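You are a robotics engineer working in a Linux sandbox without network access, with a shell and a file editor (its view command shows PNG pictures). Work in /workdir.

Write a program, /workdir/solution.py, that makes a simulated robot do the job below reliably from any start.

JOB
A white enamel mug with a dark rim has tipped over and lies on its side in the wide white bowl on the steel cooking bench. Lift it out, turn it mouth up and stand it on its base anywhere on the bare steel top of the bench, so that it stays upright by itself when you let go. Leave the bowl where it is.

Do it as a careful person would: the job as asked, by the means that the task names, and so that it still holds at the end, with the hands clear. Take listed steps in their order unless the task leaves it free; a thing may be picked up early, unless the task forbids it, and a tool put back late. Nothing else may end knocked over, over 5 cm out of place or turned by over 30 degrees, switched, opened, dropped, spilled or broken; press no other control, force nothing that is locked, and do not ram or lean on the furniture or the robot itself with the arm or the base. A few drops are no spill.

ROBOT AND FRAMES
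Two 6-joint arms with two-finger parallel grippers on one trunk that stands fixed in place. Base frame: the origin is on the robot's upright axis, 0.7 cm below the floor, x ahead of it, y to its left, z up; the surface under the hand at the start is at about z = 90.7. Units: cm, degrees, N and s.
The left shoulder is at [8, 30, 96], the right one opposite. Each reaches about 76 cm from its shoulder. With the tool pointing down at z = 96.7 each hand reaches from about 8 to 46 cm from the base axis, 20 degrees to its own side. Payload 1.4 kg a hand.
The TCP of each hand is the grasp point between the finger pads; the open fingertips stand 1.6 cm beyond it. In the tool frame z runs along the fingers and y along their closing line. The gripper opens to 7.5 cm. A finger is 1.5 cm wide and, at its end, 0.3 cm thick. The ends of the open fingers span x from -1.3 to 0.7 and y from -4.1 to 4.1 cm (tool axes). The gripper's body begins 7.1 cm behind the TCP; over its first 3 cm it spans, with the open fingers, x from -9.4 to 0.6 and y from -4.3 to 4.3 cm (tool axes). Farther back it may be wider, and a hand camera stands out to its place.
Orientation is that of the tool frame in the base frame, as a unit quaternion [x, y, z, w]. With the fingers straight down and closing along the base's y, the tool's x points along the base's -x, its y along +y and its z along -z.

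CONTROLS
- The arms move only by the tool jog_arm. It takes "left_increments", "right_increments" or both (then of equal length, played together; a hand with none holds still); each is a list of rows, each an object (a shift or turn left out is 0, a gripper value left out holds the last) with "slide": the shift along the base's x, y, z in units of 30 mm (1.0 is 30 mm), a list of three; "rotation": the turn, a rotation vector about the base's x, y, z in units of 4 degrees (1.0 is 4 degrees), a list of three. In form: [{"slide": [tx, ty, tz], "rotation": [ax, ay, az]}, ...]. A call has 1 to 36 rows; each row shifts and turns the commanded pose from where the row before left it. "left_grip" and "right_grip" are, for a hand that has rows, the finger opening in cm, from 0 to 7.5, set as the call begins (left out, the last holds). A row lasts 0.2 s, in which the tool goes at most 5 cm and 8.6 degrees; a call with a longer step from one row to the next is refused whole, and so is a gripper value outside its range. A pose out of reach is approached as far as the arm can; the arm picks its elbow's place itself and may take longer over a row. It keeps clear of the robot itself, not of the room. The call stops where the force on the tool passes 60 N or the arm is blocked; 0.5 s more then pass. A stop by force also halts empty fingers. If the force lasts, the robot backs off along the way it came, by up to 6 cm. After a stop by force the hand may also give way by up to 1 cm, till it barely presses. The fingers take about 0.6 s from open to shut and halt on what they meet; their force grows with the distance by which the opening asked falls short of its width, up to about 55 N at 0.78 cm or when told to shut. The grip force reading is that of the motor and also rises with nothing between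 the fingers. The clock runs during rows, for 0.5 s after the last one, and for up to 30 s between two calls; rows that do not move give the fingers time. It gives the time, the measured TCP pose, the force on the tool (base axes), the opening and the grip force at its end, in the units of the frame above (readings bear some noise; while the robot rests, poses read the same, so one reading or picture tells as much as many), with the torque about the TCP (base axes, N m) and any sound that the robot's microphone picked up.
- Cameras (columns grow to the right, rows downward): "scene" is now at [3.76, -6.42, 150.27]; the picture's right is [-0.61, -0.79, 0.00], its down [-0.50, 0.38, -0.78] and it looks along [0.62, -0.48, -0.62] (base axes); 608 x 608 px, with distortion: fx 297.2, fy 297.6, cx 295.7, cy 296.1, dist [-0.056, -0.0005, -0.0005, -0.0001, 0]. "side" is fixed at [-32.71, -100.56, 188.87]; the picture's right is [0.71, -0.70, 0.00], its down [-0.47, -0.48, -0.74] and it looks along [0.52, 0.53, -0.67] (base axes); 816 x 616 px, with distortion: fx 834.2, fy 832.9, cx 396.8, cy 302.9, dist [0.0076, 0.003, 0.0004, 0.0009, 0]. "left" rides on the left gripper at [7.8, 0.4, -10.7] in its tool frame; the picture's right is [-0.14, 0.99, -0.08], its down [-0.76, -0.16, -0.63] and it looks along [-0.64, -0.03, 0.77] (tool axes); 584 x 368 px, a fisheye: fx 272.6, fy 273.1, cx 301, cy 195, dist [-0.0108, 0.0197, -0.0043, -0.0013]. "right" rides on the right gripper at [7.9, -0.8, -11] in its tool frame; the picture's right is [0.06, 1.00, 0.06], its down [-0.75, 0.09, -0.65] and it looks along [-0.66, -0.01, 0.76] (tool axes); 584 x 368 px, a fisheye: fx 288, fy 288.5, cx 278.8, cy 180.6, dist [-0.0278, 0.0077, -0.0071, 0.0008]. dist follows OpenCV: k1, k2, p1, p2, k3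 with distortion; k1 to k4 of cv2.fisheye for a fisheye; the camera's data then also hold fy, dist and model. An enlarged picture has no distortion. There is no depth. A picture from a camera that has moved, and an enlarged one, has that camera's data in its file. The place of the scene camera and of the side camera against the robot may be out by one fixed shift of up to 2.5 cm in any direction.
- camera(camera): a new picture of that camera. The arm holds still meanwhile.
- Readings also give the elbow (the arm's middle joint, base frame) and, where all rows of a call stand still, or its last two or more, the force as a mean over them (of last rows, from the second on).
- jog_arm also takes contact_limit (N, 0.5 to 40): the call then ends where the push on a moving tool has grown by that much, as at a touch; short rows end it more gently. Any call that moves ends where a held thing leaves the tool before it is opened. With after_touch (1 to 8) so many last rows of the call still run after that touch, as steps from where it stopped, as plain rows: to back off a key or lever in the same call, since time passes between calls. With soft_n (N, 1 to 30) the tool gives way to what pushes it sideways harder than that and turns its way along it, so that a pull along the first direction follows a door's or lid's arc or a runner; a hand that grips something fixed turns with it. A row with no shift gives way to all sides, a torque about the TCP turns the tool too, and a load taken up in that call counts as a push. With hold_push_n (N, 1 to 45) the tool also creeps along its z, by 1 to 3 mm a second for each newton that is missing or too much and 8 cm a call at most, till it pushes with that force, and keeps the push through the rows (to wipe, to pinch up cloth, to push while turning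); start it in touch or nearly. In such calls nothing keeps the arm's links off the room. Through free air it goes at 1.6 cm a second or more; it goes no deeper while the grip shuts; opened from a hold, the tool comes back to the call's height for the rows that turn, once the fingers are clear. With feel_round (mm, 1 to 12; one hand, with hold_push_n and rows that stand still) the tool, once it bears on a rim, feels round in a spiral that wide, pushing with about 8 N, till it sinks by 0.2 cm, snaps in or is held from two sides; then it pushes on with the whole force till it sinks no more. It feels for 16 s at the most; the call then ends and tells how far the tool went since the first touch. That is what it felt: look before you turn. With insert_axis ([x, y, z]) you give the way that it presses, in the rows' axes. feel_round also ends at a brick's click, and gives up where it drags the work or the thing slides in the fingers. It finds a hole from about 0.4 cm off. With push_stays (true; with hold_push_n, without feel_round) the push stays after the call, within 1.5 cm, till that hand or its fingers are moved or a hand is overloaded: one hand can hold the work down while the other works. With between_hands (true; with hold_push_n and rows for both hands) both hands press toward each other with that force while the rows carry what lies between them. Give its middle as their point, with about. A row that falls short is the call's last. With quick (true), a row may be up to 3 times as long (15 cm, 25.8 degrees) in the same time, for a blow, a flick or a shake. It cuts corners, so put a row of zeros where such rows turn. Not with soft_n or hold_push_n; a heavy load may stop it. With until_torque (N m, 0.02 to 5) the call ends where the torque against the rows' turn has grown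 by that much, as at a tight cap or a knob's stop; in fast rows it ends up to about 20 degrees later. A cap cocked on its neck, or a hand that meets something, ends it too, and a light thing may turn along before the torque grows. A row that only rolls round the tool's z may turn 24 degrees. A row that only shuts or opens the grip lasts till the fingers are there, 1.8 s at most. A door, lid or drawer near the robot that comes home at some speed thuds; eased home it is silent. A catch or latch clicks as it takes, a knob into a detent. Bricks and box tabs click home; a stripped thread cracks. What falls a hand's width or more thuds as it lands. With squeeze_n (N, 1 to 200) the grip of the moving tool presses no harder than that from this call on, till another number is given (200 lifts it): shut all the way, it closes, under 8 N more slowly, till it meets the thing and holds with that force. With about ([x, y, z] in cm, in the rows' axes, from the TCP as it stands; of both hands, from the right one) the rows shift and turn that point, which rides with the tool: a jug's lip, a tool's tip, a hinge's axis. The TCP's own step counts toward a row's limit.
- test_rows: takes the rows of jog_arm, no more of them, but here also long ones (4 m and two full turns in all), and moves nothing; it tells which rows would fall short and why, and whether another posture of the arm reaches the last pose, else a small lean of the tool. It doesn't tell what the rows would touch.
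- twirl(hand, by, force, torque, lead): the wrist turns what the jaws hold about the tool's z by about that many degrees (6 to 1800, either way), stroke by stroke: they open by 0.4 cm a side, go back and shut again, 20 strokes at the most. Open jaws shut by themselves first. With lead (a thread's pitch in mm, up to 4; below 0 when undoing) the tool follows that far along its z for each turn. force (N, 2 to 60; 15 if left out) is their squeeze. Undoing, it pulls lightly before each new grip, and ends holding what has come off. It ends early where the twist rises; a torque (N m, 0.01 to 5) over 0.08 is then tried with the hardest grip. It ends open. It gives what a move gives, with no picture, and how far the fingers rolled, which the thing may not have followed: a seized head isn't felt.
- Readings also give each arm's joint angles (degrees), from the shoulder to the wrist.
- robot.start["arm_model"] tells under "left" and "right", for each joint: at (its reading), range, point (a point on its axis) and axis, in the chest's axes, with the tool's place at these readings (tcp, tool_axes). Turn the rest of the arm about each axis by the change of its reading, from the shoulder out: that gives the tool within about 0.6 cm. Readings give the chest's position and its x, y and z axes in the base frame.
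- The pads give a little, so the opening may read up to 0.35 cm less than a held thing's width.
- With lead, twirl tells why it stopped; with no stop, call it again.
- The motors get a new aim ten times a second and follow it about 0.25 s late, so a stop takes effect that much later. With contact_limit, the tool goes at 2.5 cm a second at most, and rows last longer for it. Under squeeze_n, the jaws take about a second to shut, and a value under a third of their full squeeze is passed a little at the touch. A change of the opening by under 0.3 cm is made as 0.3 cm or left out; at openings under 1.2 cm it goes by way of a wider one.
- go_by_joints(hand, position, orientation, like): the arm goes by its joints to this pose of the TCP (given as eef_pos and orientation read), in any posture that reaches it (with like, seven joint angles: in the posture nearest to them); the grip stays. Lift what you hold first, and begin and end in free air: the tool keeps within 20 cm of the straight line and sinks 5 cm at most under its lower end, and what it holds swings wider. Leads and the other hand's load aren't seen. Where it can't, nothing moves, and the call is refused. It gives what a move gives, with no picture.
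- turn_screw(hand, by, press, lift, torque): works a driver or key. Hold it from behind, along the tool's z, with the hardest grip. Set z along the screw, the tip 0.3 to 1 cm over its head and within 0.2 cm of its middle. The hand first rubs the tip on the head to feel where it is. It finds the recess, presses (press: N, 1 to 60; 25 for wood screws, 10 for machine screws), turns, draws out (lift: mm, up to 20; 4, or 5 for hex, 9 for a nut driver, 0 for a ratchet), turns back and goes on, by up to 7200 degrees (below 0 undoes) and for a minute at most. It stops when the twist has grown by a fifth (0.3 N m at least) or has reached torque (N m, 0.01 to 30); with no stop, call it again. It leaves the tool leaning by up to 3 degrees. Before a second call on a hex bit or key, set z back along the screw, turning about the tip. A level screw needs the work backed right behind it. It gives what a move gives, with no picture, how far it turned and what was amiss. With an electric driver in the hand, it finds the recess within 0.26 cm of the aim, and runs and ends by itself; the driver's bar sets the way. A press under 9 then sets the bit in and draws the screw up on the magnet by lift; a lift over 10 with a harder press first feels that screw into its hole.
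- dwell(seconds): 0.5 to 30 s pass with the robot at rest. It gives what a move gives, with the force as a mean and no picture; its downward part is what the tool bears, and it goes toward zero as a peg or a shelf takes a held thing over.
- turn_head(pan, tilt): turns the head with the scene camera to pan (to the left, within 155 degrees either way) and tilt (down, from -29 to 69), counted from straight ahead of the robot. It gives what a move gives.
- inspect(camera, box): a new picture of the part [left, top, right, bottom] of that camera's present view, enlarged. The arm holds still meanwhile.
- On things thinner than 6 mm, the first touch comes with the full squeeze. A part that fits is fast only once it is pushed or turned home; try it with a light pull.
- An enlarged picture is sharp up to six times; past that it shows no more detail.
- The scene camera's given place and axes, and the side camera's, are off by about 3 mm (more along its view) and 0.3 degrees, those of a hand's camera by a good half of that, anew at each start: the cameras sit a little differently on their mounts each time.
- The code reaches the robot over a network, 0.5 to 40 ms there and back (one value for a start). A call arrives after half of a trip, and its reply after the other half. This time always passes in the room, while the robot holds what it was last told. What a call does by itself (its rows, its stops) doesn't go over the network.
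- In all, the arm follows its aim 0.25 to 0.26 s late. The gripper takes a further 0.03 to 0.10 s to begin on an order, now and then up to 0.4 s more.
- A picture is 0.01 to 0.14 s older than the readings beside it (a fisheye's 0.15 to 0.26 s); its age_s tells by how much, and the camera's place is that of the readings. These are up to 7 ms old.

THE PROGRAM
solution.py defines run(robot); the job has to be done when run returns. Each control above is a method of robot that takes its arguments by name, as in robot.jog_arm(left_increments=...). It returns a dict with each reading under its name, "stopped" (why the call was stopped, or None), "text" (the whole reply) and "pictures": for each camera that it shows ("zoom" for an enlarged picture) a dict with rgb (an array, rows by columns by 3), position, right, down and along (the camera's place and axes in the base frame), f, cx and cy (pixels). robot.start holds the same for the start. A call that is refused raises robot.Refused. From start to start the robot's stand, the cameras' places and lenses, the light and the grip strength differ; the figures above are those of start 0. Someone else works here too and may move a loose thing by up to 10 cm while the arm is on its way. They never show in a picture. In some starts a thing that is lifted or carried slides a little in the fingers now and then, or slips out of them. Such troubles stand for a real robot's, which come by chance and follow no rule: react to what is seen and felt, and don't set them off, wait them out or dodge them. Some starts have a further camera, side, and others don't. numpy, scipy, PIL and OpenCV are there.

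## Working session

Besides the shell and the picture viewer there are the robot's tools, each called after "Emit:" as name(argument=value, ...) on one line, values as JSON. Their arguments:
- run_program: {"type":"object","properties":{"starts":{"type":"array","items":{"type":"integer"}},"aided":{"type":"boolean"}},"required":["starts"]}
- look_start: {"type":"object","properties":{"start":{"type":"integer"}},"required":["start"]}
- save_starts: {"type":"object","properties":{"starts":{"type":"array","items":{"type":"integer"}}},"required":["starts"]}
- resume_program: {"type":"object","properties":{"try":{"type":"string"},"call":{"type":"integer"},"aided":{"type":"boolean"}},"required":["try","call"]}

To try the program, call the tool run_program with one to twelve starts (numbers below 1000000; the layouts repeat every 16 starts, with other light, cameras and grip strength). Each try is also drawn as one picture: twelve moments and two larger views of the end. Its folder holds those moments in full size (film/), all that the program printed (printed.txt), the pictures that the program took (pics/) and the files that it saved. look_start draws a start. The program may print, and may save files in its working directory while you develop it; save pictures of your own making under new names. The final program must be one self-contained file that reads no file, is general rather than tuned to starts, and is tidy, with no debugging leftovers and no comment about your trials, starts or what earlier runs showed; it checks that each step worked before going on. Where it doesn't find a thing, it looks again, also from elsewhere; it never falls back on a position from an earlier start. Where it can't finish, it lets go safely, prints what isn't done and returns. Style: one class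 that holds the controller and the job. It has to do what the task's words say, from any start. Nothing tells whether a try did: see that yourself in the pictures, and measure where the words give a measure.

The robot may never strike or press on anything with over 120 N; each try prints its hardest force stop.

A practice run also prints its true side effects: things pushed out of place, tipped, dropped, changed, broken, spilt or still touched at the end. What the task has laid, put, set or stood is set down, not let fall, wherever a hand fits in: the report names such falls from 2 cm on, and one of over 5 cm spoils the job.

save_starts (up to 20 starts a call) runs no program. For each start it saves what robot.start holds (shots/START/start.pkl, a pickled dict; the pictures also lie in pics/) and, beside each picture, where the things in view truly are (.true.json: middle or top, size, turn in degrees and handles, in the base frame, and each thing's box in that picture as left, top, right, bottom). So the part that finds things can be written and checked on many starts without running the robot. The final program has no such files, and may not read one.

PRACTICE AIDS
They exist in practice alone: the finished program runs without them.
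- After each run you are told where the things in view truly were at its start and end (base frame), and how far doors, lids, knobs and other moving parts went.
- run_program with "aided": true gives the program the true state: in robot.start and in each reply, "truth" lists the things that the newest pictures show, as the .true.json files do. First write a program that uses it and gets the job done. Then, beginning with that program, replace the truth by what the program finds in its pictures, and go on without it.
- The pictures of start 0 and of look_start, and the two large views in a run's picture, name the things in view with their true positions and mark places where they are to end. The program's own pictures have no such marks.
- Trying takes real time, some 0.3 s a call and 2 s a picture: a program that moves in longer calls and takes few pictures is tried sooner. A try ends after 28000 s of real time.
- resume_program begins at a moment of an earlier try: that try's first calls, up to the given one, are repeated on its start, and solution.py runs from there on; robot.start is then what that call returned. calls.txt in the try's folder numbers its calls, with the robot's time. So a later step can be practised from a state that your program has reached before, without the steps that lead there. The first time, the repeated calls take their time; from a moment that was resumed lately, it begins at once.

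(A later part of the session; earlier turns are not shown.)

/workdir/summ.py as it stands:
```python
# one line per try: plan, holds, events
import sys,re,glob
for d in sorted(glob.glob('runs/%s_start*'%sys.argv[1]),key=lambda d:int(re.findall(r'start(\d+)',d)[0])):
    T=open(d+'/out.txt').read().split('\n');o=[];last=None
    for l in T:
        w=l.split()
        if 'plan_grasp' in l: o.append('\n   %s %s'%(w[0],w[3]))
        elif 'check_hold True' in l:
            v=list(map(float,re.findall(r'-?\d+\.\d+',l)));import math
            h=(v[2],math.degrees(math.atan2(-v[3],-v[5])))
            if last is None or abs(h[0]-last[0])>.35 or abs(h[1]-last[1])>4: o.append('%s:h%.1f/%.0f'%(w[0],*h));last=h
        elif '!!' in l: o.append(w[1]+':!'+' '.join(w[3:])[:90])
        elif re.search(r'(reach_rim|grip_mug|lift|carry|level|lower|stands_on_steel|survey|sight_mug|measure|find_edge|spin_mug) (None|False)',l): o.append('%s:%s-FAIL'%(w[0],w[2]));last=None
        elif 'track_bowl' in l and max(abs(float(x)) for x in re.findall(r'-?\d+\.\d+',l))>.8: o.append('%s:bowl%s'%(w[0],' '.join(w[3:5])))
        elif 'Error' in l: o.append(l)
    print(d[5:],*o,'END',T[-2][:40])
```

Emit:
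run_program(starts=[24,25,26,27,28,29,30,31,32,33,34,35], aided=true)

```text
start 24: the program ran to its end; ended at 100 s after 91 calls; force stops 0; side effects: none; picture: runs/010_start24/film.png
truly, at the start (base frame, cm): enamel mug middle [62.2, 14.5, 96.1], turned 79.0 degrees; cooking bench top top [80.4, 6.4, 90.6], turned -87.0 degrees; right hot plate heat dial middle [66.5, 32.2, 94.9], turned to 210.0 degrees (shut 210.0, open 0.0); noodle bowl middle [61.6, 13.2, 94.9], turned -13.0 degrees; left hot plate heat dial middle [65.3, 55.1, 94.9], turned to 210.0 degrees (shut 210.0, open 0.0); cooking bench drawer middle [64.8, 5.5, 76.7], slid to 0.0 (shut 0.0, open 49.5); hot plate middle [80.0, 44.4, 94.9], turned -87.0 degrees
truly, at the end (base frame, cm): enamel mug middle [55.5, 35.8, 94.4], turned -157.0 degrees; cooking bench top top [80.4, 6.4, 90.6], turned -87.0 degrees; noodle bowl middle [61.6, 13.2, 94.9], turned -13.0 degrees; right hot plate heat dial middle [66.5, 32.2, 94.9], turned to 210.0 degrees (shut 210.0, open 0.0)
truly, parts that move: right hot plate heat dial turns from 210 (shut) to 0 (open) degrees: 210 at the start, 210 to 210 on the way, 210 at the end; left hot plate heat dial turns from 210 (shut) to 0 (open) degrees: 210 at the start, 210 to 210 on the way, 210 at the end; cooking bench drawer slides from 0 (shut) to 495 (open) mm: 0 at the start, 0 to 0 on the way, 0 at the end
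The mug stands upright on the bare steel.

start 25: the program ran to its end; ended at 97 s after 91 calls; force stops 0; side effects: none; picture: runs/010_start25/film.png
truly, at the start (base frame, cm): enamel mug middle [50.5, -40.5, 96.9], turned 42.0 degrees; cooking bench top top [56.5, -59.4, 90.4], turned -137.0 degrees; dish cloth middle [42.7, -74.0, 90.5], its own corners [[43.7, -51.9, 90.5], [21.4, -72.3, 90.6], [41.6, -95.1, 90.5], [63.8, -74.6, 90.5]], 100% lying open; noodle bowl middle [49.2, -41.8, 94.6], turned -44.0 degrees; cooking bench drawer middle [45.8, -48.0, 76.4], slid to 0.0 (shut 0.0, open 49.5); kettle switch middle [21.9, -96.6, 94.2], turned to 0.0 degrees (shut 0.0, open 14.0)
truly, at the end (base frame, cm): enamel mug middle [31.2, -52.4, 94.6], turned -26.0 degrees; cooking bench top top [56.5, -59.4, 90.4], turned -137.0 degrees; noodle bowl middle [49.5, -41.6, 94.6], turned -44.0 degrees
truly, parts that move: cooking bench drawer slides from 0 (shut) to 495 (open) mm: 0 at the start, 0 to 0 on the way, 0 at the end; kettle switch turns from 0 (shut) to 14 (open) degrees: 0 at the start, 0 to 0 on the way, 0 at the end; right hot plate heat dial turns from 210 (shut) to 0 (open) degrees: 210 at the start, 210 to 210 on the way, 210 at the end; left hot plate heat dial turns from 210 (shut) to 0 (open) degrees: 210 at the start, 210 to 210 on the way, 210 at the end; kettle lid turns from 0 (shut) to 82 (open) degrees: -0 at the start, -0 to -0 on the way, -0 at the end
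The mug stands upright on the bare steel.

start 26: the program ran to its end; ended at 104 s after 95 calls; force stops 0; side effects: none; picture: runs/010_start26/film.png
truly, at the start (base frame, cm): enamel mug middle [27.5, 60.9, 94.7], turned 136.0 degrees; cooking bench top top [45.8, 68.5, 89.1], turned -39.0 degrees; right hot plate heat dial middle [17.3, 75.6, 93.4], turned to 210.0 degrees (shut 210.0, open 0.0); noodle bowl middle [28.3, 59.7, 93.3], turned 51.0 degrees; left hot plate heat dial middle [-0.5, 90.1, 93.4], turned to 210.0 degrees (shut 210.0, open 0.0); hot plate middle [17.3, 93.8, 93.3], turned -39.0 degrees; cooking bench drawer middle [35.9, 56.4, 75.1], slid to 0.0 (shut 0.0, open 49.5); saucepan middle [0.6, 102.8, 102.5], turned 171.0 degrees; saucepan lid middle [8.8, 101.5, 109.1], turned 171.0 degrees
truly, at the end (base frame, cm): enamel mug middle [8.1, 72.3, 92.9], turned 78.0 degrees; cooking bench top top [45.8, 68.5, 89.1], turned -39.0 degrees
truly, parts that move: right hot plate heat dial turns from 210 (shut) to 0 (open) degrees: 210 at the start, 210 to 210 on the way, 210 at the end; left hot plate heat dial turns from 210 (shut) to 0 (open) degrees: 210 at the start, 210 to 210 on the way, 210 at the end; cooking bench drawer slides from 0 (shut) to 495 (open) mm: 0 at the start, 0 to 0 on the way, 0 at the end
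The mug stands upright on the bare steel.

start 27: the program ran to its end; ended at 100 s after 87 calls; force stops 0; side effects: none; picture: runs/010_start27/film.png
truly, at the start (base frame, cm): enamel mug middle [62.0, 18.6, 95.7], turned 83.0 degrees; cooking bench top top [80.6, 8.7, 89.1], turned -90.0 degrees; noodle bowl middle [61.7, 17.1, 93.4], turned 3.0 degrees; right hot plate heat dial middle [68.1, 35.2, 93.4], turned to 210.0 degrees (shut 210.0, open 0.0); cooking bench drawer middle [65.0, 8.7, 75.2], slid to 0.0 (shut 0.0, open 49.5); left hot plate heat dial middle [68.2, 58.2, 93.4], turned to 210.0 degrees (shut 210.0, open 0.0)
truly, at the end (base frame, cm): enamel mug middle [57.3, 37.4, 93.4], turned -123.0 degrees; cooking bench top top [80.6, 8.7, 89.1], turned -90.0 degrees; noodle bowl middle [61.8, 16.9, 93.4], turned 3.0 degrees
truly, parts that move: right hot plate heat dial turns from 210 (shut) to 0 (open) degrees: 210 at the start, 210 to 210 on the way, 210 at the end; cooking bench drawer slides from 0 (shut) to 495 (open) mm: 0 at the start, 0 to 0 on the way, 0 at the end; left hot plate heat dial turns from 210 (shut) to 0 (open) degrees: 210 at the start, 210 to 210 on the way, 210 at the end
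The mug stands upright on the bare steel.

start 28: the program ran to its end; ended at 93 s after 83 calls; force stops 0; side effects: none; picture: runs/010_start28/film.png
truly, at the start (base frame, cm): enamel mug middle [60.1, 13.5, 97.4], turned 99.0 degrees; cooking bench top top [79.1, 4.5, 91.0], turned -87.0 degrees; right hot plate heat dial middle [65.4, 30.4, 95.3], turned to 210.0 degrees (shut 210.0, open 0.0); noodle bowl middle [60.2, 11.8, 95.2], turned 11.0 degrees; left hot plate heat dial middle [64.3, 53.4, 95.3], turned to 210.0 degrees (shut 210.0, open 0.0); cooking bench drawer middle [63.5, 3.8, 77.0], slid to 0.0 (shut 0.0, open 49.5); hot plate middle [79.0, 42.5, 95.2], turned -87.0 degrees; dish cloth middle [81.2, -15.5, 91.1], its own corners [[65.0, -0.4, 91.1], [66.1, -30.6, 91.2], [96.5, -30.1, 91.1], [95.3, 0.2, 91.1]], 100% lying open
truly, at the end (base frame, cm): enamel mug middle [53.3, 38.2, 95.2], turned -140.0 degrees; cooking bench top top [79.1, 4.5, 91.0], turned -87.0 degrees; noodle bowl middle [60.3, 11.9, 95.2], turned 12.0 degrees
truly, parts that move: right hot plate heat dial turns from 210 (shut) to 0 (open) degrees: 210 at the start, 210 to 210 on the way, 210 at the end; left hot plate heat dial turns from 210 (shut) to 0 (open) degrees: 210 at the start, 210 to 210 on the way, 210 at the end; cooking bench drawer slides from 0 (shut) to 495 (open) mm: 0 at the start, 0 to 0 on the way, 0 at the end
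The mug stands upright on the bare steel.

start 29: the program ran to its end; ended at 96 s after 88 calls; force stops 0; side effects: none; picture: runs/010_start29/film.png
truly, at the start (base frame, cm): enamel mug middle [52.0, -39.2, 95.5], turned 38.0 degrees; cooking bench top top [57.3, -58.4, 89.3], turned -136.0 degrees; dish cloth middle [43.7, -73.2, 89.4], its own corners [[44.3, -51.1, 89.4], [22.4, -71.8, 89.5], [42.9, -94.3, 89.4], [64.8, -73.4, 89.4]], 100% lying open; noodle bowl middle [50.6, -40.0, 93.5], turned -45.0 degrees; cooking bench drawer middle [46.4, -47.1, 75.3], slid to 0.0 (shut 0.0, open 49.5); kettle switch middle [23.3, -96.2, 93.1], turned to 0.0 degrees (shut 0.0, open 14.0)
truly, at the end (base frame, cm): enamel mug middle [32.5, -52.4, 93.4], turned -40.0 degrees; cooking bench top top [57.3, -58.4, 89.3], turned -136.0 degrees; noodle bowl middle [50.3, -39.4, 93.5], turned -45.0 degrees
truly, parts that move: cooking bench drawer slides from 0 (shut) to 495 (open) mm: 0 at the start, 0 to 0 on the way, 0 at the end; kettle switch turns from 0 (shut) to 14 (open) degrees: 0 at the start, 0 to 0 on the way, 0 at the end; right hot plate heat dial turns from 210 (shut) to 0 (open) degrees: 210 at the start, 210 to 210 on the way, 210 at the end; left hot plate heat dial turns from 210 (shut) to 0 (open) degrees: 210 at the start, 210 to 210 on the way, 210 at the end
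The mug stands upright on the bare steel.

start 30: the program ran to its end; ended at 99 s after 88 calls; force stops 0; side effects: none; picture: runs/010_start30/film.png
truly, at the start (base frame, cm): enamel mug middle [26.9, 59.4, 96.7], turned 139.0 degrees; cooking bench top top [45.9, 67.3, 90.1], turned -40.0 degrees; right hot plate heat dial middle [17.6, 74.8, 94.5], turned to 210.0 degrees (shut 210.0, open 0.0); noodle bowl middle [27.8, 58.1, 94.4], turned 50.0 degrees; hot plate middle [17.9, 93.0, 94.4], turned -40.0 degrees; cooking bench drawer middle [35.8, 55.3, 76.2], slid to 0.0 (shut 0.0, open 49.5); saucepan middle [1.2, 102.3, 103.5], turned 170.0 degrees; saucepan lid middle [9.4, 100.8, 110.2], turned 170.0 degrees
truly, at the end (base frame, cm): enamel mug middle [4.9, 73.6, 94.4], turned 74.0 degrees; cooking bench top top [45.9, 67.3, 90.1], turned -40.0 degrees; noodle bowl middle [27.7, 58.1, 94.4], turned 50.0 degrees
truly, parts that move: right hot plate heat dial turns from 210 (shut) to 0 (open) degrees: 210 at the start, 210 to 210 on the way, 210 at the end; cooking bench drawer slides from 0 (shut) to 495 (open) mm: 0 at the start, 0 to 0 on the way, 0 at the end; left hot plate heat dial turns from 210 (shut) to 0 (open) degrees: 210 at the start, 210 to 210 on the way, 210 at the end
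The mug stands upright on the bare steel.

start 31: the program ran to its end; ended at 100 s after 89 calls; force stops 0; side effects: none; picture: runs/010_start31/film.png
truly, at the start (base frame, cm): enamel mug middle [62.2, 17.8, 97.1], turned 100.0 degrees; cooking bench top top [79.6, 9.1, 90.9], turned -89.0 degrees; noodle bowl middle [62.3, 16.2, 95.1], turned 10.0 degrees; right hot plate heat dial middle [66.8, 35.5, 95.2], turned to 210.0 degrees (shut 210.0, open 0.0); cooking bench drawer middle [64.0, 8.9, 76.9], slid to 0.0 (shut 0.0, open 49.5); left hot plate heat dial middle [66.5, 58.5, 95.2], turned to 210.0 degrees (shut 210.0, open 0.0)
truly, at the end (base frame, cm): enamel mug middle [58.1, 35.8, 95.0], turned -103.0 degrees; cooking bench top top [79.6, 9.1, 90.9], turned -89.0 degrees; noodle bowl middle [62.4, 15.8, 95.1], turned 11.0 degrees
truly, parts that move: right hot plate heat dial turns from 210 (shut) to 0 (open) degrees: 210 at the start, 210 to 210 on the way, 210 at the end; cooking bench drawer slides from 0 (shut) to 495 (open) mm: 0 at the start, 0 to 0 on the way, 0 at the end; left hot plate heat dial turns from 210 (shut) to 0 (open) degrees: 210 at the start, 210 to 210 on the way, 210 at the end
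The mug stands upright on the bare steel.

start 32: the program ran to its end; ended at 95 s after 85 calls; force stops 0; side effects: none; picture: runs/010_start32/film.png
truly, at the start (base frame, cm): enamel mug middle [51.9, -42.1, 96.4], turned 45.0 degrees; cooking bench top top [56.6, -61.6, 90.7], turned -139.0 degrees; dish cloth middle [42.3, -75.8, 90.8], its own corners [[44.0, -53.7, 90.8], [21.1, -73.4, 90.9], [40.6, -96.8, 90.8], [63.4, -77.0, 90.8]], 100% lying open; noodle bowl middle [50.7, -42.9, 95.0], turned -48.0 degrees; cooking bench drawer middle [46.3, -49.9, 76.8], slid to 0.0 (shut 0.0, open 49.5); moringa sprig middle [48.0, 68.1, 94.0], turned -48.0 degrees; moringa sprig middle [46.4, 71.7, 94.5], turned -48.0 degrees; arm of the folding stand middle [37.1, 72.2, 82.1], turned to 108.6 degrees (shut 0.0, open 130.0); grey folding stand middle [32.2, 71.3, 77.7], turned -80.0 degrees; moringa sprig middle [51.2, 71.9, 96.0], turned -48.0 degrees
truly, at the end (base frame, cm): enamel mug middle [32.4, -55.7, 94.6], turned -61.0 degrees; cooking bench top top [56.6, -61.6, 90.7], turned -139.0 degrees; noodle bowl middle [50.7, -42.9, 95.0], turned -48.0 degrees
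truly, parts that move: cooking bench drawer slides from 0 (shut) to 495 (open) mm: 0 at the start, 0 to 0 on the way, 0 at the end; arm of the folding stand turns from 0 (shut) to 130 (open) degrees: 108.6 at the start, 108.6 to 108.6 on the way, 108.6 at the end; right hot plate heat dial turns from 210 (shut) to 0 (open) degrees: 210 at the start, 210 to 210 on the way, 210 at the end; left hot plate heat dial turns from 210 (shut) to 0 (open) degrees: 210 at the start, 210 to 210 on the way, 210 at the end; kettle switch turns from 0 (shut) to 14 (open) degrees: 0 at the start, 0 to 0 on the way, 0 at the end
The mug stands upright on the bare steel.

start 33: the program ran to its end; ended at 101 s after 91 calls; force stops 0; side effects: none; picture: runs/010_start33/film.png
truly, at the start (base frame, cm): enamel mug middle [65.0, 18.5, 95.7], turned 105.0 degrees; cooking bench top top [83.4, 10.2, 90.0], turned -89.0 degrees; noodle bowl middle [65.1, 17.1, 94.3], turned 20.0 degrees; right hot plate heat dial middle [70.5, 36.5, 94.4], turned to 210.0 degrees (shut 210.0, open 0.0); cooking bench drawer middle [67.8, 10.0, 76.1], slid to 0.0 (shut 0.0, open 49.5); left hot plate heat dial middle [70.2, 59.5, 94.4], turned to 210.0 degrees (shut 210.0, open 0.0)
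truly, at the end (base frame, cm): enamel mug middle [60.1, 38.8, 93.9], turned -166.0 degrees; cooking bench top top [83.4, 10.2, 90.0], turned -89.0 degrees; noodle bowl middle [65.0, 17.0, 94.3], turned 20.0 degrees
truly, parts that move: right hot plate heat dial turns from 210 (shut) to 0 (open) degrees: 210 at the start, 210 to 210 on the way, 210 at the end; cooking bench drawer slides from 0 (shut) to 495 (open) mm: 0 at the start, 0 to 0 on the way, 0 at the end; left hot plate heat dial turns from 210 (shut) to 0 (open) degrees: 210 at the start, 210 to 210 on the way, 210 at the end
The mug stands upright on the bare steel.

start 34: the program ran to its end; ended at 99 s after 89 calls; force stops 0; side effects: none; picture: runs/010_start34/film.png
truly, at the start (base frame, cm): enamel mug middle [61.5, 8.7, 95.9], turned 108.0 degrees; cooking bench top top [80.5, -1.3, 90.4], turned -92.0 degrees; right hot plate heat dial middle [68.7, 25.6, 94.8], turned to 210.0 degrees (shut 210.0, open 0.0); noodle bowl middle [61.6, 7.3, 94.7], turned 15.0 degrees; left hot plate heat dial middle [69.4, 48.5, 94.8], turned to 210.0 degrees (shut 210.0, open 0.0); cooking bench drawer middle [64.8, -0.8, 76.5], slid to 0.0 (shut 0.0, open 49.5); dish cloth middle [81.1, -21.4, 90.5], its own corners [[66.1, -5.1, 90.5], [64.9, -35.3, 90.6], [95.2, -37.1, 90.5], [96.3, -6.8, 90.5]], 100% lying open; hot plate middle [83.1, 36.6, 94.7], turned -92.0 degrees
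truly, at the end (base frame, cm): enamel mug middle [57.8, 28.8, 94.1], turned -176.0 degrees; cooking bench top top [80.5, -1.3, 90.4], turned -92.0 degrees; noodle bowl middle [61.6, 7.3, 94.7], turned 15.0 degrees
truly, parts that move: right hot plate heat dial turns from 210 (shut) to 0 (open) degrees: 210 at the start, 210 to 210 on the way, 210 at the end; left hot plate heat dial turns from 210 (shut) to 0 (open) degrees: 210 at the start, 210 to 210 on the way, 210 at the end; cooking bench drawer slides from 0 (shut) to 495 (open) mm: 0 at the start, 0 to 0 on the way, 0 at the end
The mug stands upright on the bare steel.

start 35: the program ran to its end; ended at 106 s after 96 calls; force stops 0; side effects: none; picture: runs/010_start35/film.png
truly, at the start (base frame, cm): enamel mug middle [71.5, 9.2, 96.6], turned 98.0 degrees; cooking bench top top [88.6, -1.7, 90.7], turned -96.0 degrees; noodle bowl middle [71.4, 7.7, 94.9], turned -6.0 degrees; right hot plate heat dial middle [78.7, 25.9, 95.0], turned to 210.0 degrees (shut 210.0, open 0.0)
truly, at the end (base frame, cm): enamel mug middle [67.3, 28.4, 94.7], turned -146.0 degrees; cooking bench top top [88.6, -1.7, 90.7], turned -96.0 degrees
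truly, parts that move: right hot plate heat dial turns from 210 (shut) to 0 (open) degrees: 210 at the start, 210 to 210 on the way, 210 at the end; cooking bench drawer slides from 0 (shut) to 495 (open) mm: 0 at the start, 0 to 0 on the way, 0 at the end; left hot plate heat dial turns from 210 (shut) to 0 (open) degrees: 210 at the start, 210 to 210 on the way, 210 at the end
The mug stands upright on the bare steel.
```

```bash
cd /workdir && python3 summ.py 010
```

```text
010_start24 
   22 (left,(0,1,37,30,2.00)) 36:h-1.6/45 46:h-0.7/39 END 91 t99 stands_on_steel True 
010_start25 
   22 (right,(0,-1,30,6,2.00)) 36:h-1.8/34 38:h-1.3/31 END 91 t97 stands_on_steel True 
010_start26 
   22 (left,(0,-1,30,30,2.00)) 34:h-1.6/35 75:h-0.8/34 END 95 t104 stands_on_steel True 
010_start27 
   22 (left,(0,1,44,6,2.00)) 32:h-1.7/47 34:h0.2/25 43:h0.6/25 END 87 t99 stands_on_steel True 
010_start28 
   22 (left,(0,1,37,12,2.00)) 34:h-1.8/43 36:h0.2/31 END 83 t93 stands_on_steel True 
010_start29 
   22 (right,(15,-1,30,12,2.00)) 36:h-1.3/38 END 88 t96 stands_on_steel True 
010_start30 
   22 (left,(0,-1,20,18,2.00)) 34:h-1.6/23 36:h0.4/20 END 88 t99 stands_on_steel True 
010_start31 
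   22 (left,(0,1,37,18,2.00)) 32:h-1.4/49 34:h3.2/24 49:h3.6/25 END 89 t99 stands_on_steel True 
010_start32 
   22 (right,(15,-1,30,24,2.00)) 34:h-1.3/38 45:h0.4/38 65:h-0.6/38 END 85 t94 stands_on_steel True 
010_start33 
   22 (left,(-15,1,44,24,2.00)) 36:h-1.4/55 END 91 t100 stands_on_steel True 
010_start34 
   22 (left,(-15,1,37,30,2.00)) 34:h-1.4/54 END 89 t99 stands_on_steel True 
010_start35 
   22 (left,(0,1,50,12,2.00)) 34:h-1.7/55 44:h-1.4/50 END 96 t105 stands_on_steel True 
```

```bash
cd /workdir && wc core.py dev.py && sed -n 1,420p core.py
```

```text
  979  6223 51938 core.py
   40   190  2580 dev.py
 1019  6413 54518 total
"""Lift the tipped-over enamel mug out of the bowl and stand it on the bare steel of the bench.

The mug is wider than the gripper opens, so it is pinched by its wall. Its pose comes from the
dark blue rim. Places are kept as the scene camera sees them; what a hand reads differs from that
by a bias, which is measured whenever both see the mug. Lengths are in cm, angles in degrees.
A pose is (position, rotation matrix); a mug is (middle of the rim, axis out of the mouth).
"""
from itertools import product

import cv2
import numpy as np
from scipy import ndimage
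from scipy.optimize import least_squares
from scipy.signal import fftconvolve
from scipy.spatial.transform import Rotation

UP = np.array([0.0, 0.0, 1.0])
HANDS = ("left", "right")

# Arm: joints are azimuth, shoulder, elbow, wrist pitch, wrist swing and roll.
ARM_BASE = {"left": np.array([6.0, 30.0, 96.0]), "right": np.array([6.0, -30.0, 96.0])}
SHOULDER, UPPER_ARM, FOREARM, WRIST = 2.0, 26.4, 25.23, 7.39
STRAIGHT_ELBOW = 13.74
WRIST_TO_TCP = np.array([4.38, 0.0, 16.64])
JOINT_LOW = np.array([-140.0, -88.0, -90.0, -88.0, -86.0, -118.0])
JOINT_HIGH = np.array([140.0, 118.0, 175.0, 88.0, 86.0, 118.0])
FOLDED = {"left": np.array([-38.0, -75, 168, -6, 0, 0]), "right": np.array([38.0, -75, 168, -6, 0, 0])}
RAISED = [-50.0, 125.0, 30.0]

# Rough sizes and shapes; the cameras give the scale.
BENCH_HEIGHT = 90.3
MUG_RADIUS = 4.3
MUG_HEIGHT = 1.8        # in rim radii
HANDLE_REACH = 1.72     # in rim radii
BOWL_RADIUS = 9.45
BOWL_PROFILE = np.array([[0, 0.08], [0.42, 0.08], [0.7, 0.4], [1.0, 0.885]])     # in bowl radii

# Map of the bench top: along the front edge, and inward from it.
CELL = 0.25
MAP_ALONG = np.arange(-52, 52, CELL)
MAP_INWARD = np.arange(-20, 56, CELL)

OPEN_GAP = 3.8
RELEASE_GAP = 3.2
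ATTEMPTS = 7


class MugJob:
    """The controller and the job."""

    def __init__(self, robot):
        self.robot = robot
        self.reading = dict(robot.start)
        self.command = {hand: self.pose(hand) for hand in HANDS}
        self.scene = None       # newest whole picture of the scene camera
        self.radius = None      # of the mug's rim
        self.mug = None
        self.handle = None      # the way it points from the resting mug's axis
        self.bowl = None        # middle of its foot, radius
        self.bench_z = BENCH_HEIGHT
        self.edge = None        # a point on the bench's front edge, and the way inward
        self.marks = False      # map of the outlines of things
        self.unseen = True      # map of what no picture has shown
        self.steel = None       # map of the distance to whatever is not bare steel
        self.clutter = None     # map of the distance to the other things on the bench
        self.bias = np.zeros(3)
        self.sag = 1.0          # how far the loaded hand hangs below its command
        self.hand = None        # the hand at work
        self.held = None        # the mug in that hand's frame

    # ------------------------------------------------------------------ geometry

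    @staticmethod
    def unit(v):
        return v / (np.linalg.norm(v, axis=-1, keepdims=True) + 1e-12)

    @staticmethod
    def angle(a, b):
        return np.degrees(np.arccos(np.clip(a @ b, -1, 1)))

    @staticmethod
    def turn(rotvec):
        return Rotation.from_rotvec(rotvec, degrees=True).as_matrix()

    @staticmethod
    def turn_between(start, end):
        return Rotation.from_matrix(end @ start.T).as_rotvec(degrees=True)

    def swing(self, a, b):
        """The shortest rotation that takes direction a to direction b."""
        return self.turn(self.unit(np.cross(a, b)) * self.angle(a, b))

    def across(self, axis):
        u = self.unit(np.cross(axis, UP if abs(axis[2]) < 0.9 else [1.0, 0, 0]))
        return u, np.cross(axis, u)

    def circle(self, middle, axis, radius, count):
        u, v = self.across(axis)
        t = np.linspace(0, 2 * np.pi, count, endpoint=False)[:, None]
        return middle + radius * (np.cos(t) * u + np.sin(t) * v)

    def body_middle(self, mug):
        return mug[0] - mug[1] * self.radius * MUG_HEIGHT / 2

    # ------------------------------------------------------------------ arm model

    def arm_points(self, hand, joints):
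        """Shoulder, elbow, both wrist joints and the wrist motor, for rows of joint angles."""
        azimuth, lean, elbow, pitch = np.radians(joints[:, :4].T)[..., None]
        out = np.concatenate([np.cos(azimuth), np.sin(azimuth), 0 * azimuth], -1)
        fore, wrist = lean + elbow - np.radians(STRAIGHT_ELBOW), lean + elbow + pitch
        links = [(SHOULDER, np.pi / 2), (UPPER_ARM, lean), (FOREARM, fore), (WRIST, wrist),
                 (6.0, wrist - np.pi / 2)]
        steps = [length * (np.sin(a) * out + np.cos(a) * UP) for length, a in links]
        return ARM_BASE[hand] + np.cumsum(np.stack(steps, 1), 1)

    def forward(self, hand, joints):
        """Tool positions and rotations for rows of joint angles."""
        wrist = np.c_[joints[:, 1:4].sum(1), joints[:, 4:]]
        rotation = (Rotation.from_euler("z", joints[:, :1], degrees=True)
                    * Rotation.from_euler("YXZ", wrist, degrees=True)).as_matrix()
        return self.arm_points(hand, joints)[:, 3] + rotation @ WRIST_TO_TCP, rotation

    def inverse(self, hand, position, rotation):
        """Joint angles for rows of poses, and the room left to the arm's limits (about cm)."""
        w = position - rotation @ WRIST_TO_TCP - ARM_BASE[hand]
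        azimuth, out = np.arctan2(w[:, 1], w[:, 0]), np.hypot(w[:, 0], w[:, 1])
        c, s = np.cos(azimuth)[:, None], np.sin(azimuth)[:, None]
        ahead, left = c * rotation[:, 0] + s * rotation[:, 1], c * rotation[:, 1] - s * rotation[:, 0]
        wrist = np.arctan2(ahead[:, 2], rotation[:, 2, 2]) % (2 * np.pi)
        x, z = out - SHOULDER - WRIST * np.sin(wrist), w[:, 2] - WRIST * np.cos(wrist)
        span = np.hypot(x, z)
        bend = np.arccos(np.clip((span**2 - UPPER_ARM**2 - FOREARM**2) / (2 * UPPER_ARM * FOREARM), -1, 1))
        lean = np.arctan2(x, z) - np.arctan2(FOREARM * np.sin(bend), UPPER_ARM + FOREARM * np.cos(bend))
        elbow = bend + np.radians(STRAIGHT_ELBOW)
        joints = np.degrees(np.c_[azimuth, lean, elbow, wrist - lean - elbow,
                                  -np.arcsin(np.clip(left[:, 2], -1, 1)), np.arctan2(left[:, 0], left[:, 1])])
        to_limits = np.minimum(joints - JOINT_LOW, JOINT_HIGH - joints).min(1) / 4
        return joints, np.min([to_limits, UPPER_ARM + FOREARM - span, out - 4], 0)

    def joints_of(self, hand, pose):
        return self.inverse(hand, pose[0][None], pose[1][None])[0][0]

    def spheres(self, hand, position, rotation, gap):
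        """Centres and radii of spheres that outline the hand and the arm, for rows of poses."""
        finger = [(0, 0.3, 1.5), (0.8, 0.65, -1.4), (-2.4, 0.4, -1.4), (1.1, 1.4, -3.5), (-3.6, 1.0, -3.5)]
        finger += [(x, 2.2, -5.7) for x in (1.2, -0.5, -2.2, -3.9, -5.5)]
        shape = [(x, side * (gap / 2 + y), z, 0) for x, y, z in finger for side in (1, -1)]
        shape += [(x, y, z, 0) for x in np.linspace(0.6, -9.4, 6) for y in (4.3, -4.3) for z in (-7.1, -9.3)]
        shape += [(-8.4, y, -8.1, 1.2) for y in (-2, 0, 2)]
        shape += [(-4.4, 0, -11, 3.3), (-4.4, 0, -14, 3.3), (4, 0, -12, 1.5), (8.6, 0, -11.6, 2.3)]
        shape = np.array(shape)
        arm = self.arm_points(hand, self.inverse(hand, position, rotation)[0])
        links = [arm[:, k:k + 1] + t * (arm[:, k + 1:k + 2] - arm[:, k:k + 1])
                 for k in (0, 1) for t in (0.2, 0.4, 0.6, 0.8)]
        tool = position[:, None] + np.einsum("nij,kj->nki", rotation, shape[:, :3])
        return (np.concatenate([tool, arm[:, 1:], *links], 1),
                np.r_[shape[:, 3], 5.5, 4.0, 4.0, 4.0, np.full(len(links), 3.8)])

    # ------------------------------------------------------------------ motion

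    def pose(self, hand):
        return (np.array(self.reading[hand + "_eef_pos"], float),
                Rotation.from_quat(self.reading[hand + "_orientation"]).as_matrix())

    def gap(self, hand):
        return self.reading[hand + "_finger_gap"]

    def move(self, hand, waypoints, speed=2.0, grip=None, **options):
        """Go smoothly through poses at up to speed cm a row; tells whether the arm got there."""
        path = [self.command[hand], *waypoints]
        legs = [(b[0] - a[0], self.turn_between(a[1], b[1])) for a, b in zip(path, path[1:])]
        lengths = [max(np.linalg.norm(d), np.linalg.norm(w) / 2.3, 1e-6) / speed for d, w in legs]
        marks = np.r_[0, np.cumsum(lengths)]
        count = int(np.ceil(marks[-1])) + (3 if marks[-1] > 1 else 0)
        pace = np.minimum(np.minimum(np.arange(1, count + 1), np.arange(count, 0, -1)), 4)
        rows, last = [], path[0]
        for s in np.cumsum(pace) / pace.sum() * marks[-1]:
            k = min(np.searchsorted(marks, s) - 1, len(legs) - 1)
            t = (s - marks[k]) / lengths[k]
            pose = path[k][0] + t * legs[k][0], self.turn(t * legs[k][1]) @ path[k][1]
            rows.append({"slide": ((pose[0] - last[0]) / 3).tolist(),
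                         "rotation": (self.turn_between(last[1], pose[1]) / 4).tolist()})
            last = pose
        if grip is not None:
            options[hand + "_grip"] = float(grip)
        for k in range(0, len(rows), 36):
            reply = self.robot.jog_arm(**{hand + "_increments": rows[k:k + 36]}, **options)
            self.reading.update(reply)
            if reply["stopped"] or "out of reach" in reply["text"]:
                self.command[hand] = self.pose(hand)
                return False
        arrived = np.linalg.norm(self.pose(hand)[0] - last[0]) < 4
        self.command[hand] = last if arrived else self.pose(hand)
        return arrived

    def steer(self, target, speed, **options):
        """Shift the working hand's command by what its measured pose lacks of the target."""
        (position, rotation), command = self.pose(self.hand), self.command[self.hand]
        aim = command[0] + target[0] - position, target[1] @ rotation.T @ command[1]
        return self.move(self.hand, [aim], speed, **options)

    def shift(self, step, speed, **options):
        position, rotation = self.command[self.hand]
        return self.move(self.hand, [(position + step, rotation)], speed, **options)

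    def travel(self, hand, goal, **options):
        """Take the empty hand to these joint angles, by way of a raised posture."""
        start = self.joints_of(hand, self.command[hand])
        stops = [start, np.r_[start[0], RAISED, start[4:] / 2], np.r_[goal[0], RAISED, goal[4:] / 2], goal]
        joints = np.concatenate([np.linspace(a, b, 16)[1:] for a, b in zip(stops, stops[1:])])
        return self.move(hand, list(zip(*self.forward(hand, joints))), 3.4, **options)

    def fold(self, hand):
        """Raise the hand over the things on the bench and fold the arm out of the head's view."""
        for _ in range(2):
            position, rotation = self.command[hand]
            if np.abs(self.joints_of(hand, (position, rotation)) - FOLDED[hand]).max() < 8:
                return
            back = self.unit((ARM_BASE[hand] - position) * [1, 1, 0])
            rise = max(BENCH_HEIGHT + 10 - position[2], 0)
            if rise:
                self.move(hand, [(position + rise * (UP + 0.3 * back), rotation)])
            self.travel(hand, FOLDED[hand])

    # ------------------------------------------------------------------ cameras

    @staticmethod
    def project(picture, points):
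        d = points - picture["position"]
        x, y, z = d @ picture["right"], d @ picture["down"], d @ picture["along"]
        k = picture.get("dist", np.zeros(5))
        if picture.get("model") == "fisheye":
            r = np.hypot(x, y) + 1e-9
            t = np.arctan2(r, z)
            scale = t * np.polyval([*k[::-1], 1], t * t) / r
        else:
            z = np.maximum(z, 1e-3)
            scale = np.polyval([k[4], k[1], k[0], 1], np.minimum((x * x + y * y) / z**2, 4)) / z
        return np.stack([picture["cx"] + picture["f"] * x * scale,
                         picture["cy"] + picture.get("fy", picture["f"]) * y * scale], -1)

    def rays(self, picture, pixels):
        matrix = np.array([[picture["f"], 0, picture["cx"]],
                           [0, picture.get("fy", picture["f"]), picture["cy"]], [0, 0, 1]], float)
        lens = cv2.fisheye if picture.get("model") == "fisheye" else cv2
        flat = lens.undistortPoints(pixels.astype(float).reshape(-1, 1, 2), matrix,
                                    np.asarray(picture.get("dist", np.zeros(5)), float))[:, 0]
        return self.unit(flat[:, :1] * picture["right"] + flat[:, 1:] * picture["down"] + picture["along"])

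    def sample(self, picture, image, points):
        """The image's values at a grid of points in the room, and which of them are in view."""
        pixels = self.project(picture, points)
        inside = np.all((pixels > 2) & (pixels < np.array(image.shape[1::-1]) - 3), -1)
        values = cv2.remap(image, np.clip(pixels, -9, 9999).astype(np.float32), None, cv2.INTER_LINEAR,
                           borderMode=cv2.BORDER_REPLICATE)
        return values, inside

    @staticmethod
    def log_colours(picture, blur, dark=20):
        return np.log(cv2.GaussianBlur(picture["rgb"].astype(np.float32), (0, 0), blur) + dark)

    def picture(self, camera):
        return self.robot.camera(camera=camera)["pictures"][camera]

    def face(self, pan, tilt=45):
        self.robot.turn_head(pan=float(np.clip(pan, -150, 150)), tilt=tilt)
        self.reading.update(self.robot.dwell(seconds=0.5))
        self.scene = self.picture("scene")

    @staticmethod
    def bearing(point):
        return np.degrees(np.arctan2(point[1], point[0]))

    def zoom(self, point, half):
        """An enlarged scene picture of what lies within half cm of the point."""
        size = np.array(self.scene["rgb"].shape[1::-1])
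        depth = max((point - self.scene["position"]) @ self.scene["along"], 10)
        reach = min(half * self.scene["f"] / depth, size.min() / 2)
        middle = np.clip(self.project(self.scene, point), reach, size - reach)
        box = [int(x) for x in np.r_[middle - reach, middle + reach]]
        return self.robot.inspect(camera="scene", box=box)["pictures"]["zoom"]

    # ------------------------------------------------------------------ finding the mug's rim

    def blue_lines(self, picture):
        """Pixels on thin, dark blue lines: places, normals, strengths and the line each is on."""
        colours = self.log_colours(picture, 0.8, 12)
        light = colours[..., :2].mean(2)
        best = np.zeros(light.shape, np.float32)
        found = np.zeros((5, *light.shape), np.float32)
        for width in (1.5, 2.3, 3.5):
            slopes = []
            for channel in (colours[..., 2] - light, -light):
                gy, gx = np.gradient(cv2.GaussianBlur(channel, (0, 0), width))
                xy, xx = np.gradient(gx)
                slopes.append(np.array([gx, gy, xx, xy, np.gradient(gy, axis=0)]) * width**2)
            gx, gy, xx, xy, yy = slopes[0] + 0.15 * slopes[1]
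            normal = np.arctan2(-2 * xy, yy - xx) / 2
            nx, ny = np.cos(normal), np.sin(normal)
            blue, dark = [-(s[2] * nx * nx + 2 * s[3] * nx * ny + s[4] * ny * ny) for s in slopes]
            strength = blue + 0.15 * dark
            offset = (gx * nx + gy * ny) / np.maximum(strength, 1e-6)
            found = np.where(strength > best, [nx, ny, offset, blue, dark], found)
            best = np.maximum(best, strength)
        nx, ny, offset, blue, dark = found
        on = (np.abs(offset) < 0.7) & (blue > np.clip(0.02 - 0.1 * dark, 0.004, None)) & (dark > 0.03)
        count, labels, stats, _ = cv2.connectedComponentsWithStats(on.astype(np.uint8))
        plainly_blue = np.bincount(labels[on & (blue > 0.014)], minlength=count)
        on &= (stats[labels, cv2.CC_STAT_AREA] >= 14) & (plainly_blue[labels] >= 8)
        normals = np.c_[nx[on], ny[on]]
        return np.argwhere(on)[:, ::-1] + offset[on, None] * normals, normals, blue[on], labels[on]

    def fit_cone(self, rays):
        middle = self.unit(rays.mean(0))
        basis = np.array([*self.across(middle), middle])
        basis[:2] /= np.std(rays @ basis[:2].T) + 1e-9
        e = rays @ basis.T
        terms = np.c_[e * e, 2 * e[:, [0, 0, 1]] * e[:, [1, 2, 2]]]
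        cone = np.linalg.eigh(terms.T @ terms)[1][[0, 3, 4, 3, 1, 5, 4, 5, 2], 0]
        return basis.T @ cone.reshape(3, 3) @ basis

    @staticmethod
    def cone_circles(cone, ahead):
        """The two circles of radius 1 that a camera sees as this cone, their axes toward it."""
        values, vectors = np.linalg.eigh(-cone * np.sign(np.linalg.det(cone)))
        low, mid, high = values
        if not low < 0 < mid:
            return []
        side = np.sqrt((high - mid) / (high - low)) * vectors[:, 2]
        along = np.sqrt((mid - low) / (high - low)) * vectors[:, 0] * np.sign(vectors[:, 0] @ ahead)
        return [((s * low * side + high * along) / np.sqrt(-high * low), -s * side - along) for s in (1, -1)]

    def polish(self, picture, rays, mug, radius, edge_on=False):
        """Fit the rim's circle to rays found on it; edge on, its near arc, held close to the guess."""
        eye, (u, v) = picture["position"], self.across(mug[1])

        def varied(x):
            return mug[0] + x[:3], self.unit(mug[1] + x[3] * u + x[4] * v)

        def misfit(x):
            lines = self.circle(*varied(x), radius, 180) - eye
            ring = self.unit(lines)
            sideways = self.unit(np.cross(ring, np.roll(ring, -1, 0) - np.roll(ring, 1, 0)))
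            behind = edge_on & (np.linalg.norm(lines, axis=1) > np.linalg.norm(lines.mean(0)))
            off = np.sum(rays * sideways[np.argmax(rays @ ring.T - behind, 1)], 1) * picture["f"]
            off *= np.sqrt(20 / len(rays)) / (0.25 + off**2)**0.25
            return np.r_[off, x * [2, 2, 2, 8, 8] * edge_on]

        return varied(least_squares(misfit, np.zeros(5), max_nfev=30).x)

    def find_rim(self, picture, near, within):
        """Both poses that fit the rim in a picture, each with the points of it that are seen."""
        pixels, normals, strength, line = self.blue_lines(picture)
        if len(pixels) < 40:
            return []
        eye, radius = picture["position"], self.radius or MUG_RADIUS
        rays = self.rays(picture, pixels)
        sideways = self.unit(self.rays(picture, pixels + normals) - rays)

        def on_cone(cone):
            slope = rays @ cone
            value = np.sum(slope * rays, 1)
            slope -= value[:, None] * rays
            steep = np.linalg.norm(slope, axis=1)
            return (np.abs(value) * picture["f"] < 3 * steep) & (np.abs(np.sum(slope * sideways, 1)) > 0.93 * steep)

        def seen_points(mug, on):
            ring = self.circle(*mug, radius, 36)
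            return ring[np.unique(np.argmax(rays[on] @ self.unit(ring - eye).T, 1))]

        random, best, best_score = np.random.default_rng(0), None, 0
        for seed in random.choice(len(rays), 250, p=strength**2 / np.sum(strength**2)):
            close = np.linalg.norm(pixels - pixels[seed], axis=1) < random.choice([0, 60, 120, 200])
            pool = np.flatnonzero(close | (line == line[seed]))
            cone = self.fit_cone(rays[random.choice(pool, 6, False, strength[pool] / strength[pool].sum())])
            on = on_cone(cone)
            for _ in range(3):
                if on.sum() >= 30:
                    cone = self.fit_cone(rays[on])
                    on = on_cone(cone)
            if on.sum() < 40:
                continue
            mugs = [(eye + middle * radius, axis) for middle, axis in self.cone_circles(cone, rays[seed])]
            if not mugs or np.linalg.norm(mugs[0][0] - near) > within:
                continue
            count = len(seen_points(mugs[0], on))
            if count >= 13 and count * strength[on].sum() > best_score:
                best, best_score = (mugs, on), count * strength[on].sum()
        if best is None:
            return []
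        mugs = [self.polish(picture, rays[best[1]], mug, radius) for mug in best[0]]
        return [(mug, seen_points(mug, best[1])) for mug in mugs]

    def track(self, picture, expected, within, turned, least=15):
        """The mug, if the picture looks into its mouth and shows it close to the expected pose."""
        found = [mug for mug, seen in self.find_rim(picture, expected[0], within)
                 if len(seen) >= least and self.angle(mug[1], expected[1]) < turned
                 and np.linalg.norm(mug[0] - expected[0]) < within
                 and self.angle(mug[1], self.unit(picture["position"] - mug[0])) < 85]
        return max(found, key=lambda mug: mug[1] @ expected[1], default=None)

    def follow(self, expected, within, turned):
        """The mug at the fingers by the hand's camera, which may see the rim edge on."""
        picture = self.picture(self.hand)
        mug = self.track(picture, expected, within, turned, 21)
        if mug:
            return mug
        pixels, _, strength, _ = self.blue_lines(picture)
        if len(pixels) < 40:
            return None
        rays = self.rays(picture, pixels)
        ring = self.unit(self.circle(*expected, self.radius, 36) - picture["position"])
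        strength = strength * ((rays @ ring.T).max(1) > np.cos(np.radians(10)))
        on = strength > 0.4 * strength.max()
        return self.polish(picture, rays[on], expected, self.radius, True) if on.sum() >= 40 else None

    def sight_mug(self, near):
        """The mug's pose without a guess at its axis: the one on which two head positions agree."""
        views = []
```

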